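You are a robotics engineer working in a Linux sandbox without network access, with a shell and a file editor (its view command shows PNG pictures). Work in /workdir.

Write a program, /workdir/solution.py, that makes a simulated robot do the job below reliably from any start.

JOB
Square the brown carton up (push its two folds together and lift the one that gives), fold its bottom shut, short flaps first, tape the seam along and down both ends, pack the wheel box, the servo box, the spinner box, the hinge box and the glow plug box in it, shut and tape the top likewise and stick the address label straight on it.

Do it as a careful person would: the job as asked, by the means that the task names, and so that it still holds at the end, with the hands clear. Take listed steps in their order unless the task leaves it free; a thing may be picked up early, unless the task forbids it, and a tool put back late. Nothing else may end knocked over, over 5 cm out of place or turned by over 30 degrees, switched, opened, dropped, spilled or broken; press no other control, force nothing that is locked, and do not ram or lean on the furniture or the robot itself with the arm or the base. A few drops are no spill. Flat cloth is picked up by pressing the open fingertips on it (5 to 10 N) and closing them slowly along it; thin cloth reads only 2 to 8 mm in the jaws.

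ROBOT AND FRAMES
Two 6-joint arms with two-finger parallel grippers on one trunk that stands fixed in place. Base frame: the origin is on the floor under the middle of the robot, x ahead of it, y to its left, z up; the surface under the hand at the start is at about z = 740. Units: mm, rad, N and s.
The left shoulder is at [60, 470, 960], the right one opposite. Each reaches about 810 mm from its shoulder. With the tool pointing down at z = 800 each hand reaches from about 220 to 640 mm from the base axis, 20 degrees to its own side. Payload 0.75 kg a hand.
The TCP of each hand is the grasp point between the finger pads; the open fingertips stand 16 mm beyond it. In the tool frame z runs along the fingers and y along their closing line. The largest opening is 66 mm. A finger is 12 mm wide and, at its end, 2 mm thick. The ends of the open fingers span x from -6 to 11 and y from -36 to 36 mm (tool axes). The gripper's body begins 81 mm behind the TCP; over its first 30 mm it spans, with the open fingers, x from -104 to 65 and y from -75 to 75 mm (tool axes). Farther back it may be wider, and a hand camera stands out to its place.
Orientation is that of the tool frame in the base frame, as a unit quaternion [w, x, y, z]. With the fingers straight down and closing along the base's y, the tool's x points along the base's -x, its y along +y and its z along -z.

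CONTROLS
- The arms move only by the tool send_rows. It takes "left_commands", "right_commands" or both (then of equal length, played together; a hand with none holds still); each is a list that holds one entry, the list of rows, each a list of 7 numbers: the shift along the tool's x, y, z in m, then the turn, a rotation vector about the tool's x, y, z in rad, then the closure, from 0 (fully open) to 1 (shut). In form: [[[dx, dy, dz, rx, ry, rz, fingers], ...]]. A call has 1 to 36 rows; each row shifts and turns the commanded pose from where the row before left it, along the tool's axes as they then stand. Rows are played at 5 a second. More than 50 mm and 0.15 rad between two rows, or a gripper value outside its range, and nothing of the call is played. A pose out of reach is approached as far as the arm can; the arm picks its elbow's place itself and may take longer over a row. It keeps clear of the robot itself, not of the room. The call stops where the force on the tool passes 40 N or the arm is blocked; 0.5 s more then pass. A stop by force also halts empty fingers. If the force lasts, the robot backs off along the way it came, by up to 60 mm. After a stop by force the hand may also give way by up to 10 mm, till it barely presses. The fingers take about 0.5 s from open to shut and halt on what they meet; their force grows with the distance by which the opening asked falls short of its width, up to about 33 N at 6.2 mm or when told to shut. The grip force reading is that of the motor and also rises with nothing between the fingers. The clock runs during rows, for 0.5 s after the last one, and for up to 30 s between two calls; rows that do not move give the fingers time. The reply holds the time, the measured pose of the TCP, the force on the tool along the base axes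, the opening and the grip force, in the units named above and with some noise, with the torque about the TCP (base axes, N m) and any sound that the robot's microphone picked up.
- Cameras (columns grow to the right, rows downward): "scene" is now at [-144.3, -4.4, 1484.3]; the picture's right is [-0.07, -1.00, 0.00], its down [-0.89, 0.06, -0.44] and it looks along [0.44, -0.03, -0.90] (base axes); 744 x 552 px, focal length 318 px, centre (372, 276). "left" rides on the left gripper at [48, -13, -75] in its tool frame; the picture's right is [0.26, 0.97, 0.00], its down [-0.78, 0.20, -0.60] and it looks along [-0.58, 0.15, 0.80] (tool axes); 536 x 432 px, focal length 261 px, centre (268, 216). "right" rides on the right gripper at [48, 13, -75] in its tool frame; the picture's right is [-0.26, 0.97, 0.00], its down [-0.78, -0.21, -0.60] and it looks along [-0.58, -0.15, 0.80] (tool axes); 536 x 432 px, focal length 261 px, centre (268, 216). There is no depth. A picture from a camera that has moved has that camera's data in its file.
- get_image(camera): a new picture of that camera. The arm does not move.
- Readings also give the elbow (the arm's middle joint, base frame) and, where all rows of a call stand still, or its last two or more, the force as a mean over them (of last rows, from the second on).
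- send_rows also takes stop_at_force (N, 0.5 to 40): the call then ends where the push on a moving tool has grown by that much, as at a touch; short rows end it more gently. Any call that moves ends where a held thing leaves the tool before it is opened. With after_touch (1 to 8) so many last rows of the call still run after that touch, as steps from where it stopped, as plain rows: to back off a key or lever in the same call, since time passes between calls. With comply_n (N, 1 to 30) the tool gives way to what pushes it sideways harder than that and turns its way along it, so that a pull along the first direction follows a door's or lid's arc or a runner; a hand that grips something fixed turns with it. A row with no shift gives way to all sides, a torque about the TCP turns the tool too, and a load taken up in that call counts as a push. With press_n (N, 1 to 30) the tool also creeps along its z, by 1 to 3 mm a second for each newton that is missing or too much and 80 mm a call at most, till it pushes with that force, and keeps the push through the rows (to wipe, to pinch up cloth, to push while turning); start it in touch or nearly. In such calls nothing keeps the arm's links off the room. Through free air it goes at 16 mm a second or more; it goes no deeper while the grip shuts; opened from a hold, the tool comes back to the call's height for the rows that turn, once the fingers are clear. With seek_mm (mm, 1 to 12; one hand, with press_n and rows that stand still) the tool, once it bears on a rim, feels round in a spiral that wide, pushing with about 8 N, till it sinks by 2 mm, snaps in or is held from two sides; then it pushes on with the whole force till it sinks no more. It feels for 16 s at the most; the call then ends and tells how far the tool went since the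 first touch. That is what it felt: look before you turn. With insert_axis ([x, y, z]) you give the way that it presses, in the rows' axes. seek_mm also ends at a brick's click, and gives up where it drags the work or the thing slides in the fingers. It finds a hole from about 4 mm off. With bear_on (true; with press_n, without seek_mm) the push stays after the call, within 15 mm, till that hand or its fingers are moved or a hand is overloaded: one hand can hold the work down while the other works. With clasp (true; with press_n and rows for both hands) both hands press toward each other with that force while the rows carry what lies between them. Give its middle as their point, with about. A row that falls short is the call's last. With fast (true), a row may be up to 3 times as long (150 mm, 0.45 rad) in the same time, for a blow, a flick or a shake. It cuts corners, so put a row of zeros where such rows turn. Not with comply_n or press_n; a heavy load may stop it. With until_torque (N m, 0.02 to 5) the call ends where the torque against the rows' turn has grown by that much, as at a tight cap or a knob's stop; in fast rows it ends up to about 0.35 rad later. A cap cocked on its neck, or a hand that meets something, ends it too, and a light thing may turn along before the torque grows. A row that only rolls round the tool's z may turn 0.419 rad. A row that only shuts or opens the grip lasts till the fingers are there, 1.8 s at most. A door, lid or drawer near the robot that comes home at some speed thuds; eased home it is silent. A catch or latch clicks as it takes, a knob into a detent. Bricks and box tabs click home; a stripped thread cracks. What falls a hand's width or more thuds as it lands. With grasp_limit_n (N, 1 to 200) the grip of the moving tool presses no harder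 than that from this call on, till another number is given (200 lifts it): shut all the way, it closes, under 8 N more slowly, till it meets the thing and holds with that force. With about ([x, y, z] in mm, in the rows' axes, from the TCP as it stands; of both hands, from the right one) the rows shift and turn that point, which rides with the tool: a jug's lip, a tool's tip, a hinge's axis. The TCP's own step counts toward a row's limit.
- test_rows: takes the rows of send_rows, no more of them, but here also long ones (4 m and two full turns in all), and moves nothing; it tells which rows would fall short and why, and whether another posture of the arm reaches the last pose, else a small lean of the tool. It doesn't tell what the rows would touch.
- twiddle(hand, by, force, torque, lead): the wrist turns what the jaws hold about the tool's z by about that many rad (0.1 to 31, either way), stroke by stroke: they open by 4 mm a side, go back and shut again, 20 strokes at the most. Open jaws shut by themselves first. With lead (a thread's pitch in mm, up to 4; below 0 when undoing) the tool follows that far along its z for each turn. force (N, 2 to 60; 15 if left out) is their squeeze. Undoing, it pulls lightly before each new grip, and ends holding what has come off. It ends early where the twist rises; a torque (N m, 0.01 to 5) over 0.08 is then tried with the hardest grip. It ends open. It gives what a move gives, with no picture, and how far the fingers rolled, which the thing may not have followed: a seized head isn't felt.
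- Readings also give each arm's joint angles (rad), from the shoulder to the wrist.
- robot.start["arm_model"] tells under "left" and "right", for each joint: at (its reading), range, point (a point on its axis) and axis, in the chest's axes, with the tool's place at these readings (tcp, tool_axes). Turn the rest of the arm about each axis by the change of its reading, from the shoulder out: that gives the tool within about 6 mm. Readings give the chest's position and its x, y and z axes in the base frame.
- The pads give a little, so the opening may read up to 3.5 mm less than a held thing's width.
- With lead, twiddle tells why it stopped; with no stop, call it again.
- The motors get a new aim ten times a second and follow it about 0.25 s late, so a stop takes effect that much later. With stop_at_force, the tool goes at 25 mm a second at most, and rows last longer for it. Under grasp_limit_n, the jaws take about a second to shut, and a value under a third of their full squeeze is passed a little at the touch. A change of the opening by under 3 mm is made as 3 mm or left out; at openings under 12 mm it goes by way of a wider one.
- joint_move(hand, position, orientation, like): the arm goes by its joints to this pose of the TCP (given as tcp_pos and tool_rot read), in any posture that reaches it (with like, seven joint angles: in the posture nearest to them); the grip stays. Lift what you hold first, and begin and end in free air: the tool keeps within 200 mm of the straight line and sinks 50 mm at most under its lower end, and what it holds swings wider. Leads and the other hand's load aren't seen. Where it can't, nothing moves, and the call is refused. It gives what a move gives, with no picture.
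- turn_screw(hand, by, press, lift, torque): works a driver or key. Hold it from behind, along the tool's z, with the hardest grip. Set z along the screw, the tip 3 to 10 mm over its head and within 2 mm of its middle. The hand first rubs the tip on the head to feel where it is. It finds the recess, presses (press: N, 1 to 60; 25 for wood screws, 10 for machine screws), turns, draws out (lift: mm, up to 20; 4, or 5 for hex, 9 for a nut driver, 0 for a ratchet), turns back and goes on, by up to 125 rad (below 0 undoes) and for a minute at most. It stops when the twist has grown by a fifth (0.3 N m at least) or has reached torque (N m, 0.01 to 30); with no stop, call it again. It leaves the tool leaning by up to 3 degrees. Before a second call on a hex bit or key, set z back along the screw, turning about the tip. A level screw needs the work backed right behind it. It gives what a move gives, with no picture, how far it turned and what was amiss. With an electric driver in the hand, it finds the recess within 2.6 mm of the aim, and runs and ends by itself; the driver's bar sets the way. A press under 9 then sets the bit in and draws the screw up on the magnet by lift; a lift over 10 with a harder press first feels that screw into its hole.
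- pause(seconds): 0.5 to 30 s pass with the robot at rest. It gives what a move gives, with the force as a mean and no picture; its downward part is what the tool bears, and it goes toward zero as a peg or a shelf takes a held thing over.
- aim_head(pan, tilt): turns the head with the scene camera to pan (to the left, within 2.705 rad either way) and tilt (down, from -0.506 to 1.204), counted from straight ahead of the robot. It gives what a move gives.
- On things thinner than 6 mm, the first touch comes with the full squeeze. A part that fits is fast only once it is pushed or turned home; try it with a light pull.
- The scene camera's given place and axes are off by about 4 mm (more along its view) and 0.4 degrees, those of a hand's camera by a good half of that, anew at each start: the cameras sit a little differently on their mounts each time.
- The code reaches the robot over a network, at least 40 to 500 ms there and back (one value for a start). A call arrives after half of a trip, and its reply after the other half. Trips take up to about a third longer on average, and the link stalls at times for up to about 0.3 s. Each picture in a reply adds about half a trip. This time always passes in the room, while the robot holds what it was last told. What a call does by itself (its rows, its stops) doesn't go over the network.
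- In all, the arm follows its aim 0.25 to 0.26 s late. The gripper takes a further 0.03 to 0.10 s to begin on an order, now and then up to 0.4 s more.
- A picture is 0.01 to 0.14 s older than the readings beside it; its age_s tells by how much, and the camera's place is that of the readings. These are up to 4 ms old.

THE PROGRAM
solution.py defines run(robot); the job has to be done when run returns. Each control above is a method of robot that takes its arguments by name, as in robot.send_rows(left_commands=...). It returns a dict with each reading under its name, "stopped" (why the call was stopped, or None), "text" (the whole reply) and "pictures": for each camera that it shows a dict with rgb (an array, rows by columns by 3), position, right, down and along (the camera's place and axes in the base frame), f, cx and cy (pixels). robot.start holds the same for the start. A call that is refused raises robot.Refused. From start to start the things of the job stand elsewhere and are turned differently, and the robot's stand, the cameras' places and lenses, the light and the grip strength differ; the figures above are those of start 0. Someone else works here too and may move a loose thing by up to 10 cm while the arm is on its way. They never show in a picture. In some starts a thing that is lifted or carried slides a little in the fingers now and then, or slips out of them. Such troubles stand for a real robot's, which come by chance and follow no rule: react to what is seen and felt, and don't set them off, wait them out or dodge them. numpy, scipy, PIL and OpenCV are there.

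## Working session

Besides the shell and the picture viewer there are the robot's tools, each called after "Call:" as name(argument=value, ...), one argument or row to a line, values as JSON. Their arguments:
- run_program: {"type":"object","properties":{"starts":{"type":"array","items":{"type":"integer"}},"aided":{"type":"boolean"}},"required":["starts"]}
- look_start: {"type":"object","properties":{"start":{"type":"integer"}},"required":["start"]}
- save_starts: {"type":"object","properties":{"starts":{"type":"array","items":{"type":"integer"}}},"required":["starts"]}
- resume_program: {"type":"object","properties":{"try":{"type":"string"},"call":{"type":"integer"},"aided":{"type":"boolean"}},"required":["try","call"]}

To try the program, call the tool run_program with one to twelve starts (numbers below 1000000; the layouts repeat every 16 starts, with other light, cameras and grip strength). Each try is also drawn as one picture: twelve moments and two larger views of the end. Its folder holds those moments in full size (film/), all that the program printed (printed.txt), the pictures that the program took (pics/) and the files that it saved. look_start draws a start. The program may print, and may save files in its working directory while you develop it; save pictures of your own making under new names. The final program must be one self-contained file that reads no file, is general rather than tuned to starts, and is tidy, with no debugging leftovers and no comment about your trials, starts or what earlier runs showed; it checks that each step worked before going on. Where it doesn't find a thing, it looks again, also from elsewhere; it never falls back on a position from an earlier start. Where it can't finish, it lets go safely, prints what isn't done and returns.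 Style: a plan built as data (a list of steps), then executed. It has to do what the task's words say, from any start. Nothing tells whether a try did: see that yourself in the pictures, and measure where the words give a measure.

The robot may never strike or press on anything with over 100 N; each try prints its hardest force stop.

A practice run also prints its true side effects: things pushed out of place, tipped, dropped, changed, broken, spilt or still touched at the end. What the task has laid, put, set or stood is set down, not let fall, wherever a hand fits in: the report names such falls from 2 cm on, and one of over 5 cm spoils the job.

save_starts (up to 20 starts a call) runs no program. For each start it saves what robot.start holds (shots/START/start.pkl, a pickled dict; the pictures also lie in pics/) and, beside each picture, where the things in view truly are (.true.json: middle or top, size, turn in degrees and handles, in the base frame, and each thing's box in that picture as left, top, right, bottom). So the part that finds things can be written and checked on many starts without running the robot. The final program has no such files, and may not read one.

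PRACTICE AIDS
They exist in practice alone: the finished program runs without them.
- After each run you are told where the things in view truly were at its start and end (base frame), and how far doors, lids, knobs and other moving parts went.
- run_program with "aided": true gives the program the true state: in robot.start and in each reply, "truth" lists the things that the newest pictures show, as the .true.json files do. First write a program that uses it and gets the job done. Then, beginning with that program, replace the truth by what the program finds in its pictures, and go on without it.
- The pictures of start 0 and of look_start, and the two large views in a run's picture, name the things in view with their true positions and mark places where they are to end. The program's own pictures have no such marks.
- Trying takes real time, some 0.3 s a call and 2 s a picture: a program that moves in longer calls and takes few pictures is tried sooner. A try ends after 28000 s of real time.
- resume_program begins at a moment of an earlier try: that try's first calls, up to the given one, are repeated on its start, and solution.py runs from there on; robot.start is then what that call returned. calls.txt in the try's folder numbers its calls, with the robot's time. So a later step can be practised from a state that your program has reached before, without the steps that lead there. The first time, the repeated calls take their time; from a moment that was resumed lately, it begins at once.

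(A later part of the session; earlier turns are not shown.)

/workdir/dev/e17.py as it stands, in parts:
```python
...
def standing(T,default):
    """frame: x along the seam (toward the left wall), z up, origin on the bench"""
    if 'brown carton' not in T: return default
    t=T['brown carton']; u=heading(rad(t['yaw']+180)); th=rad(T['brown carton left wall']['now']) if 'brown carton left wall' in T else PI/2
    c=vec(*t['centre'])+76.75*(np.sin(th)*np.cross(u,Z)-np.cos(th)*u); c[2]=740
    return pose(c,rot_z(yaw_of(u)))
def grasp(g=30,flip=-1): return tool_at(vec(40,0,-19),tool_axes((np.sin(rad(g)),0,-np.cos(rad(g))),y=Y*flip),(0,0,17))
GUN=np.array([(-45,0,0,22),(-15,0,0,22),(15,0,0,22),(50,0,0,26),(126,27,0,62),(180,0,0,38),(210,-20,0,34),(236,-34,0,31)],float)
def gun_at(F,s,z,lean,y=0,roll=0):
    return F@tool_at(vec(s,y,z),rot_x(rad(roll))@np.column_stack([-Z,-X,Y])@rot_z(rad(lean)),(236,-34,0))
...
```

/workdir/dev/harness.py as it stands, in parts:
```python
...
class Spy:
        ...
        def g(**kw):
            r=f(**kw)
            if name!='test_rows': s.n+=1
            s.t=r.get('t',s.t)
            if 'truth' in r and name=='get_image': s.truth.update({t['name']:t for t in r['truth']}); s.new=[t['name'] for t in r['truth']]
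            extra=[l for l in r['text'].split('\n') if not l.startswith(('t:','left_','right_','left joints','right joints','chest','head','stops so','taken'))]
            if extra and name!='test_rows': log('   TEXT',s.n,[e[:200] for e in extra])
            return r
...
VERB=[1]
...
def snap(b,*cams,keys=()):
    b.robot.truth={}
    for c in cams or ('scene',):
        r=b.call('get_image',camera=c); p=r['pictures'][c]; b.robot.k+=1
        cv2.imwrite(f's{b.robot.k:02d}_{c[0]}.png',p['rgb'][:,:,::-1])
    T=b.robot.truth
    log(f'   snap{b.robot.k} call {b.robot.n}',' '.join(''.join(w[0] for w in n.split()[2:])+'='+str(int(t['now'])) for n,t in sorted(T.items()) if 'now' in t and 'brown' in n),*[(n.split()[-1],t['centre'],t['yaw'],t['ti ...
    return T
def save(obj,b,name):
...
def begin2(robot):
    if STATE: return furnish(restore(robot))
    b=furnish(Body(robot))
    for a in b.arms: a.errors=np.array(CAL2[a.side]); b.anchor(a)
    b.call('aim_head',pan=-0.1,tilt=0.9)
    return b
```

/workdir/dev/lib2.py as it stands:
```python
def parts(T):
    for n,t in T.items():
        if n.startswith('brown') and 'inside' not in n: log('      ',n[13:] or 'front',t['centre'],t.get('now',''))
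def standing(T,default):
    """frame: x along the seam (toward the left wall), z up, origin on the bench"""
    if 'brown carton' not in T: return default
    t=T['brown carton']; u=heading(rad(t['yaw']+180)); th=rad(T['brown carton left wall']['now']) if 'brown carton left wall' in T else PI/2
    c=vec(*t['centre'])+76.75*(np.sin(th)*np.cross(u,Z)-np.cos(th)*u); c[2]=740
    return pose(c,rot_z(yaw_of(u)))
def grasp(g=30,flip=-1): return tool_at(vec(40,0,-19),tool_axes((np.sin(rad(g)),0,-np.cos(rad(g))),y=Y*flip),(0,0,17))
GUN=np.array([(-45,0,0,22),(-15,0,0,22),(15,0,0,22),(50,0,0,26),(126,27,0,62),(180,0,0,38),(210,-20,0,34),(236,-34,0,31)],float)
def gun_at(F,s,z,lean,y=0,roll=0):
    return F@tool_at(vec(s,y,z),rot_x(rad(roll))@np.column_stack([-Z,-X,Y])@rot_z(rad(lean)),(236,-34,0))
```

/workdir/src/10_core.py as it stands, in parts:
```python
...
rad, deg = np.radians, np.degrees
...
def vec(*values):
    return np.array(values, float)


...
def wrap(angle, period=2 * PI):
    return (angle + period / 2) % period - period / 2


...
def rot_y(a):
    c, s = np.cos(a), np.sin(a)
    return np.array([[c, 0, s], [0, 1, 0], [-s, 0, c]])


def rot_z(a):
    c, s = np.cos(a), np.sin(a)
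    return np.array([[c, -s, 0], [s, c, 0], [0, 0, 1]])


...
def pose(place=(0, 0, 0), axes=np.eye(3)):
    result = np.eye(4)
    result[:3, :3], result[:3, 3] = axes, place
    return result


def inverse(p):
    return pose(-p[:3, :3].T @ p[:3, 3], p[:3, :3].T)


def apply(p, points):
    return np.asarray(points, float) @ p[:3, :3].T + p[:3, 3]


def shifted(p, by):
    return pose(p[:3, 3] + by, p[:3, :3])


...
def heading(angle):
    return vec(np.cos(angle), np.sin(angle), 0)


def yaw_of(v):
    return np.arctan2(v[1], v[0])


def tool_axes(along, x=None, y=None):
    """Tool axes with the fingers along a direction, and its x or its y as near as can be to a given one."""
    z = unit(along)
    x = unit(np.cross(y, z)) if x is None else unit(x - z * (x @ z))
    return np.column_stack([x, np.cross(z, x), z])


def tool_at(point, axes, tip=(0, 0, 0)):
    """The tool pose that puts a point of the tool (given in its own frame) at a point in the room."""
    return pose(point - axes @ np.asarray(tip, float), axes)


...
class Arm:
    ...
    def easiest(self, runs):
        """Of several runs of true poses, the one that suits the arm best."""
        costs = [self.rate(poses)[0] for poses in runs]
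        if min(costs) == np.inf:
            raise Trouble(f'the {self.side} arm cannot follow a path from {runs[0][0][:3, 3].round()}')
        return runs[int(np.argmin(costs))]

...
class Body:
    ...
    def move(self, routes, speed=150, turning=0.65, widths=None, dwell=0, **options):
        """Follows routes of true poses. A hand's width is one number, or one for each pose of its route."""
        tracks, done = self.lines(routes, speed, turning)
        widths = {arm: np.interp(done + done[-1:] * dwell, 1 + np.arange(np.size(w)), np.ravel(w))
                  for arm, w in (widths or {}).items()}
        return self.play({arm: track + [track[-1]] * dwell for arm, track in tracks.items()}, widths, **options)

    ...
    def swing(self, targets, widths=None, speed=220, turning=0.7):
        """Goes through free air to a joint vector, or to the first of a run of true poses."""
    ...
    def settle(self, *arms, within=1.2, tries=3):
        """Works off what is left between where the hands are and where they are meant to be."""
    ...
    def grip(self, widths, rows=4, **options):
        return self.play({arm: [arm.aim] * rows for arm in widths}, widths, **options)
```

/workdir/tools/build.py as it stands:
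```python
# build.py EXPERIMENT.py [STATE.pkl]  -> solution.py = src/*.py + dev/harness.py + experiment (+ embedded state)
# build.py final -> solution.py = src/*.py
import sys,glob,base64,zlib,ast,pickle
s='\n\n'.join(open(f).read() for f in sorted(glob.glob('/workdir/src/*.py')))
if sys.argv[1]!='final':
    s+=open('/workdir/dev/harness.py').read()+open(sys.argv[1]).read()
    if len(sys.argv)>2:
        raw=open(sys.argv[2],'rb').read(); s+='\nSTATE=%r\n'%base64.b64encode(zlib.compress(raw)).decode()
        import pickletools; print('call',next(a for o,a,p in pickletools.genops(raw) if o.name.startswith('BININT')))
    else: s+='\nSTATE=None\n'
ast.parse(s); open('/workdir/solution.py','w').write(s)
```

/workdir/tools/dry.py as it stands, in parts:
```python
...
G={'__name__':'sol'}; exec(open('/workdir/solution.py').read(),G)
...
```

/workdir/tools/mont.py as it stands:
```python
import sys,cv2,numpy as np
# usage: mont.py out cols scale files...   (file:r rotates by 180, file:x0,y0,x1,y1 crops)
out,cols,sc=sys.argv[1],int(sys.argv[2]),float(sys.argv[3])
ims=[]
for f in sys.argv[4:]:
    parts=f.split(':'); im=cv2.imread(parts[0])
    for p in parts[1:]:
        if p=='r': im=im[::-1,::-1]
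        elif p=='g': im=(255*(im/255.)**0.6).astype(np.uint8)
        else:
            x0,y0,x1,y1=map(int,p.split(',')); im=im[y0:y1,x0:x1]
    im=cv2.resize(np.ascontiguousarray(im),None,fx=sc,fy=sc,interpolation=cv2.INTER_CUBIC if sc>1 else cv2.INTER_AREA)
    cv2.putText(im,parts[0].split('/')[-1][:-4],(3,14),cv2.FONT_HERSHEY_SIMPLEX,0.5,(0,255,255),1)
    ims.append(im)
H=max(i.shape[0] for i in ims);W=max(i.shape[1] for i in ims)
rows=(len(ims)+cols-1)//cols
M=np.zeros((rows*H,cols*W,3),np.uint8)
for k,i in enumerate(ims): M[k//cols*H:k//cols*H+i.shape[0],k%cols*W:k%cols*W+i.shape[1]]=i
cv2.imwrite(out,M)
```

Call:
resume_program(
  try="041_start2",
  call=100,
  aided=true,
)

```text
start 2: the program ran to its end; ended at 235 s after 18 calls; force stops 0; side effects: sc carton back bottom is still touched; sc carton front bottom is still touched; picture: runs/042_start2/film.png
truly, at the start (base frame, mm): brown carton middle [420.0, -10.0, 742.0], turned -90.0 degrees; wheel box middle [407.0, 209.0, 753.0], turned 68.0 degrees; brown carton inside top [375.0, -10.0, 818.0], turned -90.0 degrees; servo box middle [318.0, 365.0, 755.0], turned -176.0 degrees; spinner box middle [278.0, 212.0, 760.0], turned 89.0 degrees; hinge box middle [498.0, 342.0, 750.0], turned -34.0 degrees; glow plug box middle [283.0, 283.0, 751.0], turned 179.0 degrees; address label middle [555.0, -375.0, 815.0], turned -90.0 degrees; brown carton front bottom flap middle [331.0, -10.0, 742.0], turned to 0.0 degrees (shut 90.0, open 0.0); brown carton left bottom flap middle [335.0, 25.0, 748.0], turned to 0.0 degrees (shut 90.0, open 0.0); brown carton back bottom flap middle [331.0, -160.0, 751.0], turned to 0.0 degrees (shut 90.0, open 0.0); brown carton left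 wall middle [420.0, 25.0, 748.0], turned to 2.0 degrees (shut 90.0, open 0.0); brown carton back wall middle [420.0, -160.0, 751.0], turned to 178.0 degrees (shut 90.0, open 0.0); brown carton left top flap middle [505.0, 25.0, 748.0], turned to 0.0 degrees (shut 90.0, open 0.0); brown carton front top flap middle [509.0, -10.0, 742.0], turned to 0.0 degrees (shut 90.0, open 0.0); brown carton back top flap middle [509.0, -160.0, 751.0], turned to 0.0 degrees (shut 90.0, open 0.0)
truly, at the end (base frame, mm): brown carton middle [325.0, -153.0, 866.0], turned -45.0 degrees; wheel box middle [407.0, 212.0, 753.0], turned 68.0 degrees; brown carton inside top [380.0, -99.0, 911.0], turned -45.0 degrees; servo box middle [318.0, 365.0, 755.0], turned -176.0 degrees; spinner box middle [278.0, 212.0, 760.0], turned 89.0 degrees; hinge box middle [498.0, 342.0, 750.0], turned -34.0 degrees; glow plug box middle [283.0, 283.0, 751.0], turned 179.0 degrees; address label middle [555.0, -375.0, 815.0], turned -90.0 degrees; brown carton left bottom flap middle [328.0, -50.0, 907.0], turned to 98.9 degrees (shut 90.0, open 0.0); brown carton front bottom flap middle [352.0, -126.0, 919.0], turned to 87.5 degrees (shut 90.0, open 0.0); brown carton back bottom flap middle [411.0, -76.0, 918.0], turned to 89.2 degrees (shut 90.0, open 0.0); brown carton left wall middle [303.0, -22.0, 866.0], turned to 87.6 degrees (shut 90.0, open 0.0); brown carton left top flap middle [303.0, -22.0, 781.0], turned to -0.0 degrees (shut 90.0, open 0.0); brown carton front top flap middle [326.0, -152.0, 778.0], turned to 1.9 degrees (shut 90.0, open 0.0); carton leaflet middle [627.0, -65.0, 885.0], turned -90.0 degrees; label feeder middle [581.0, -375.0, 777.0], turned -90.0 degrees
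truly, parts that move: brown carton front bottom flap turns from 90 (shut) to 0 (open) degrees: 0 at the start, -1.4 to 87.7 on the way, 87.5 at the end; brown carton left bottom flap turns from 90 (shut) to 0 (open) degrees: 0 at the start, 0 to 99.1 on the way, 98.9 at the end; brown carton back bottom flap turns from 90 (shut) to 0 (open) degrees: 0 at the start, -1.4 to 90.4 on the way, 89.2 at the end; brown carton left wall turns from 90 (shut) to 0 (open) degrees: 2 at the start, 2 to 87.7 on the way, 87.6 at the end; brown carton back wall turns from 90 (shut) to 0 (open) degrees: 178 at the start, 92.3 to 178 on the way, 92.4 at the end; brown carton left top flap turns from 90 (shut) to 0 (open) degrees: 0 at the start, 0 to 0 on the way, -0 at the end; brown carton front top flap turns from 90 (shut) to 0 (open) degrees: 0 at the start, 0 to 2 on the way, 1.9 at the end; brown carton back top flap turns from 90 (shut) to 0 (open) degrees: 0 at the start, 0 to 3.1 on the way, 1.7 at the end
```

```bash
cd /workdir && tools/show 230,60,590,390 5 0.85 | cut -c1-230; D=$(tools/last); python3 tools/mont.py v/b.png 2 0.9 $(for f in $D/s*_l.png; do echo $f:r:g; done)
```

```text
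 snap1 call 101 bbf=45 btf=1 bw=92 fbf=44 ftf=1 lbf=98 lw=87 rbf=92 rw=87 ('carton', [326.0, -153.0, 866.0], -45.0, 90)
 TEXT 105 ['stopped in row 6 (right hand): the held thing left the tool; the commanded pose is now the measured one']
 snap2 call 106 bbf=45 bw=92 fbf=44 lbf=98 ltf=0 lw=87 rbf=92 rw=87 ('carton', [326.0, -153.0, 866.0], -45.0, 90) ('gun', [448.0, -522.0, 769.0], 3.0, 0)
107 217s r goal [ 526. -239. 1080.] err [3.5 1.2 4.6] 0.5 F [-7.5 -1.9 -2. ] w 0.0 g 24.6 
108 219s l goal [339. -58. 920.] err [-0.8 -4. 20.1] 2.0 F [ 0.7 -2.6 11.7] w 66.1 g 0.2 
109 220s r goal [ 526. -239. 1080.] err [2.8 3.1 4.2] 0.5 F [ 5. 2.4 -0.4] w 0.0 g 24.8 
110 222s r goal [ 526. -239. 1080.] err [-2. 0.9 -0.2] 0.6 F [ 5.9 2.5 -0.6] w 0.0 g 24.9 
111 223s r goal [ 526. -239. 1080.] err [-0.2 -1.5 -0.6] 0.5 F [-6.5 -1.7 -0.7] w 0.0 g 24.8 
 snap4 call 113 bbf=86 bw=92 fbf=84 lbf=98 ltf=0 lw=87 rbf=92 rw=87 ('carton', [325.0, -153.0, 866.0], -45.0, 90)
== saved gun at call 113 t 222.9
114 226s r goal [ 489. -201. 1070.] err [-0.4 -4.3 0. ] 0.3 F [ 7.8 2. -1. ] w 0.0 g 24.9 
 snap5 call 115 bbf=87 bw=92 fbf=85 ftf=1 lbf=98 ltf=0 lw=87 rbf=92 ('carton', [325.0, -153.0, 866.0], -45.0, 90)
116 234s r goal [ 401. -113. 1128.] err [-0.3 -5.1 -7.3] 1.7 F [-3.5 -5.9 -2.5] w 0.0 g 24.8 
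 snap7 call 118 bbf=89 bw=92 fbf=87 ftf=1 lbf=98 ltf=0 lw=87 rbf=92 ('carton', [325.0, -153.0, 866.0], -45.0, 90)
== saved top at call 118 t 233.7
```

View /workdir/v/a.png

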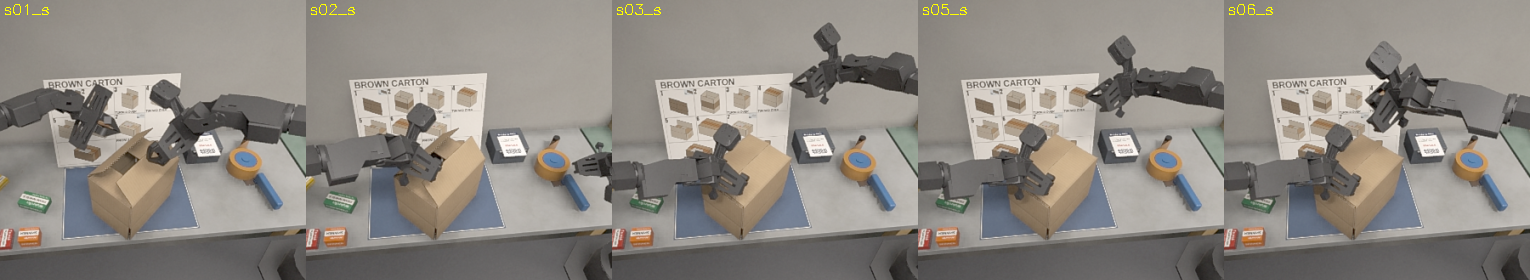

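View /workdir/v/b.png

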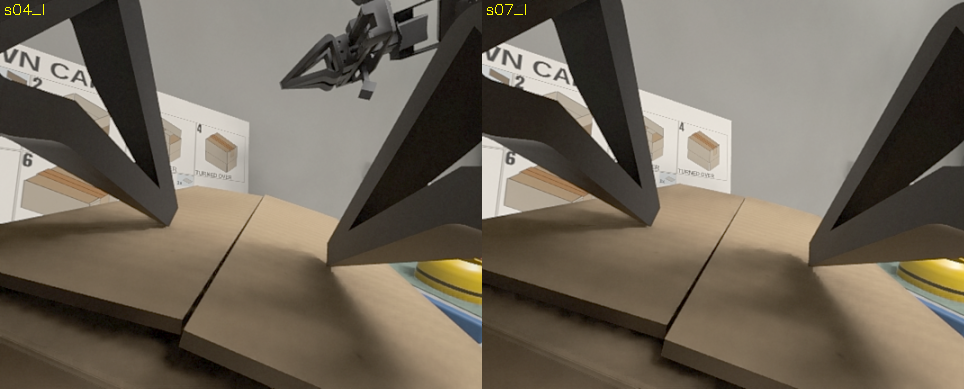

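```bash
cd /workdir
python3 - <<'E'
s=open('/workdir/dev/lib2.py').read()
s=s.replace("vec(40,0,-19)","vec(50,0,-19)")
s+='''def pickup(G,GR,end):
    """tool poses: tip the gun up on its nose, then turn it to the end attitude (a gun pose)"""
    NOSE=(245,-34,-29); yaw=yaw_of(G[:3,0]); n0=apply(G,NOSE); out=[]
    for be in (0,15,30,45):
        out.append(tool_at(n0-heading(yaw)*1.2*be,rot_z(yaw)@rot_y(rad(be)),NOSE))
    y1=yaw+wrap(yaw_of(end[:3,2])-yaw); g0=apply(out[-1],(50,0,0)); g1=apply(end,(50,0,0))
    for k,be,up in ((0,55,.4),(.25,65,.8),(.5,75,1),(.75,85,1),(1,90,1)):
        p=g0+k*(g1-g0); p[2]=g0[2]+up*(g1[2]-g0[2])
        out.append(tool_at(p,rot_z(yaw+k*(y1-yaw))@rot_y(rad(be)),(50,0,0)))
    return [g@GR for g in out]
'''
open('/workdir/dev/lib2.py','w').write(s)
E
cat dev/lib2.py - > dev/e17.py <<'E'
def experiment(robot):
    b=begin2(robot); L,R=b.arms; VERB[0]=0
    F=standing(snap(b),pose((382,-100,740),rot_z(rad(135))))
    b.obstacles['carton']=(F@pose((0,0,116)),vec(114,80,116))
    GR=grasp(); G=pose((362,-543,769),rot_z(rad(5)))
    T=lambda s,z,l,y=0:gun_at(F,s,z,l,y)@GR
    U=pickup(G,GR,gun_at(F,-165,135,0))
    def hold(z,flip,s=55): return F@tool_at(vec(s,0,z),tool_axes((-1.2,0,-1),y=flip*Y),(2.5+8.5*flip,0,17))
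    H=L.easiest([[hold(z,f) for z in (250,225,162)] for f in (1,-1)])
    b.swing({R:[shifted(U[0],90*Z)]+U+[T(-124,125,0),T(-124,180,0),T(-60,191,30),T(113,191,58),T(124,125,58)],L:H},widths={R:50,L:66}); b.move({R:U[0]},speed=100); b.grip({R:0})
    VERB[0]=1
    b.move({R:U[1:4]},speed=100); snap(b,keys=('gun',))
    b.move({R:U[4:]},speed=150); snap(b,keys=('gun',))
    R.load=np.c_[apply(inverse(GR),GUN[:,:3]),GUN[:,3]]
    b.move({L:H[1:]},speed=50); b.settle(R); snap(b,'scene','left',keys=('gun',))
    save(b,b,'gun')
    b.move({R:T(-112,125,0)},speed=30); snap(b,keys=('gun','tape'))
    b.move({R:[T(-112,175,0),T(-108,182,0),T(-95,184,5),T(-60,184,10)]},speed=30); snap(b,'scene','left',keys=('gun','tape'))
    save(b,b,'top')
E
python3 tools/build.py dev/e17.py runs/041_start2/state_long.pkl && python3 tools/dry.py | tail -16
```

```text
call 100Traceback (most recent call last):
  File "/workdir/tools/dry.py", line 30, in <module>
    G['experiment'](Rb())
    ~~~~~~~~~~~~~~~^^^^^^
  File "<string>", line 559, in experiment
  File "<string>", line 426, in swing
sol.Trouble: the right arm cannot follow a path from [ 403. -539.  855.]
```

```bash
cd /workdir && ls . src dev tools runs && wc -l src/* dev/* tools/*
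```

```text
.:
dev
pics
runs
shots
solution.py
src
start0
tools
v

dev:
base0.py
cal2v.py
cal_start2.py
core.py
e10.py
e11.py
e12.py
e13.py
e14.py
e15.py
e16.py
e17.py
e2.py
e3.py
e4.py
e5.py
e6.py
e7.py
e8.py
e9.py
harness.py
lib1.py
lib2.py
r1.py
r2.py
r3.py

runs:
002_start1
003_start2
004_start2
005_start2
006_start13
006_start2
007_start13
007_start14
008_start2
009_start2
010_start2
011_start2
012_start2
013_start2
014_start2
015_start2
016_start2
017_start2
018_start2
019_start2
020_start2
021_start2
022_start2
023_start2
024_start2
025_start2
026_start2
027_start2
028_start2
029_start2
030_start2
031_start2
032_start2
033_start2
034_start2
035_start2
036_start2
037_start2
038_start2
039_start2
040_start2
041_start2
042_start2

src:
10_core.py

tools:
build.py
cal.py
cal2.py
dry.py
dump.py
fric.py
geo.py
last
mont.py
off.py
rect.py
show
  454 src/10_core.py
   41 dev/base0.py
    1 dev/cal2v.py
    4 dev/cal_start2.py
  120 dev/core.py
   21 dev/e10.py
   65 dev/e11.py
   41 dev/e12.py
   29 dev/e13.py
   39 dev/e14.py
   26 dev/e15.py
   37 dev/e16.py
   42 dev/e17.py
   12 dev/e2.py
   17 dev/e3.py
   20 dev/e4.py
   15 dev/e5.py
   13 dev/e6.py
   24 dev/e7.py
   22 dev/e8.py
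   30 dev/e9.py
   72 dev/harness.py
   16 dev/lib1.py
   23 dev/lib2.py
   32 dev/r1.py
    8 dev/r2.py
   21 dev/r3.py
   11 tools/build.py
   48 tools/cal.py
   39 tools/cal2.py
   30 tools/dry.py
   11 tools/dump.py
    2 tools/fric.py
   29 tools/geo.py
    2 tools/last
   19 tools/mont.py
    6 tools/off.py
   17 tools/rect.py
    4 tools/show
 1463 total
```

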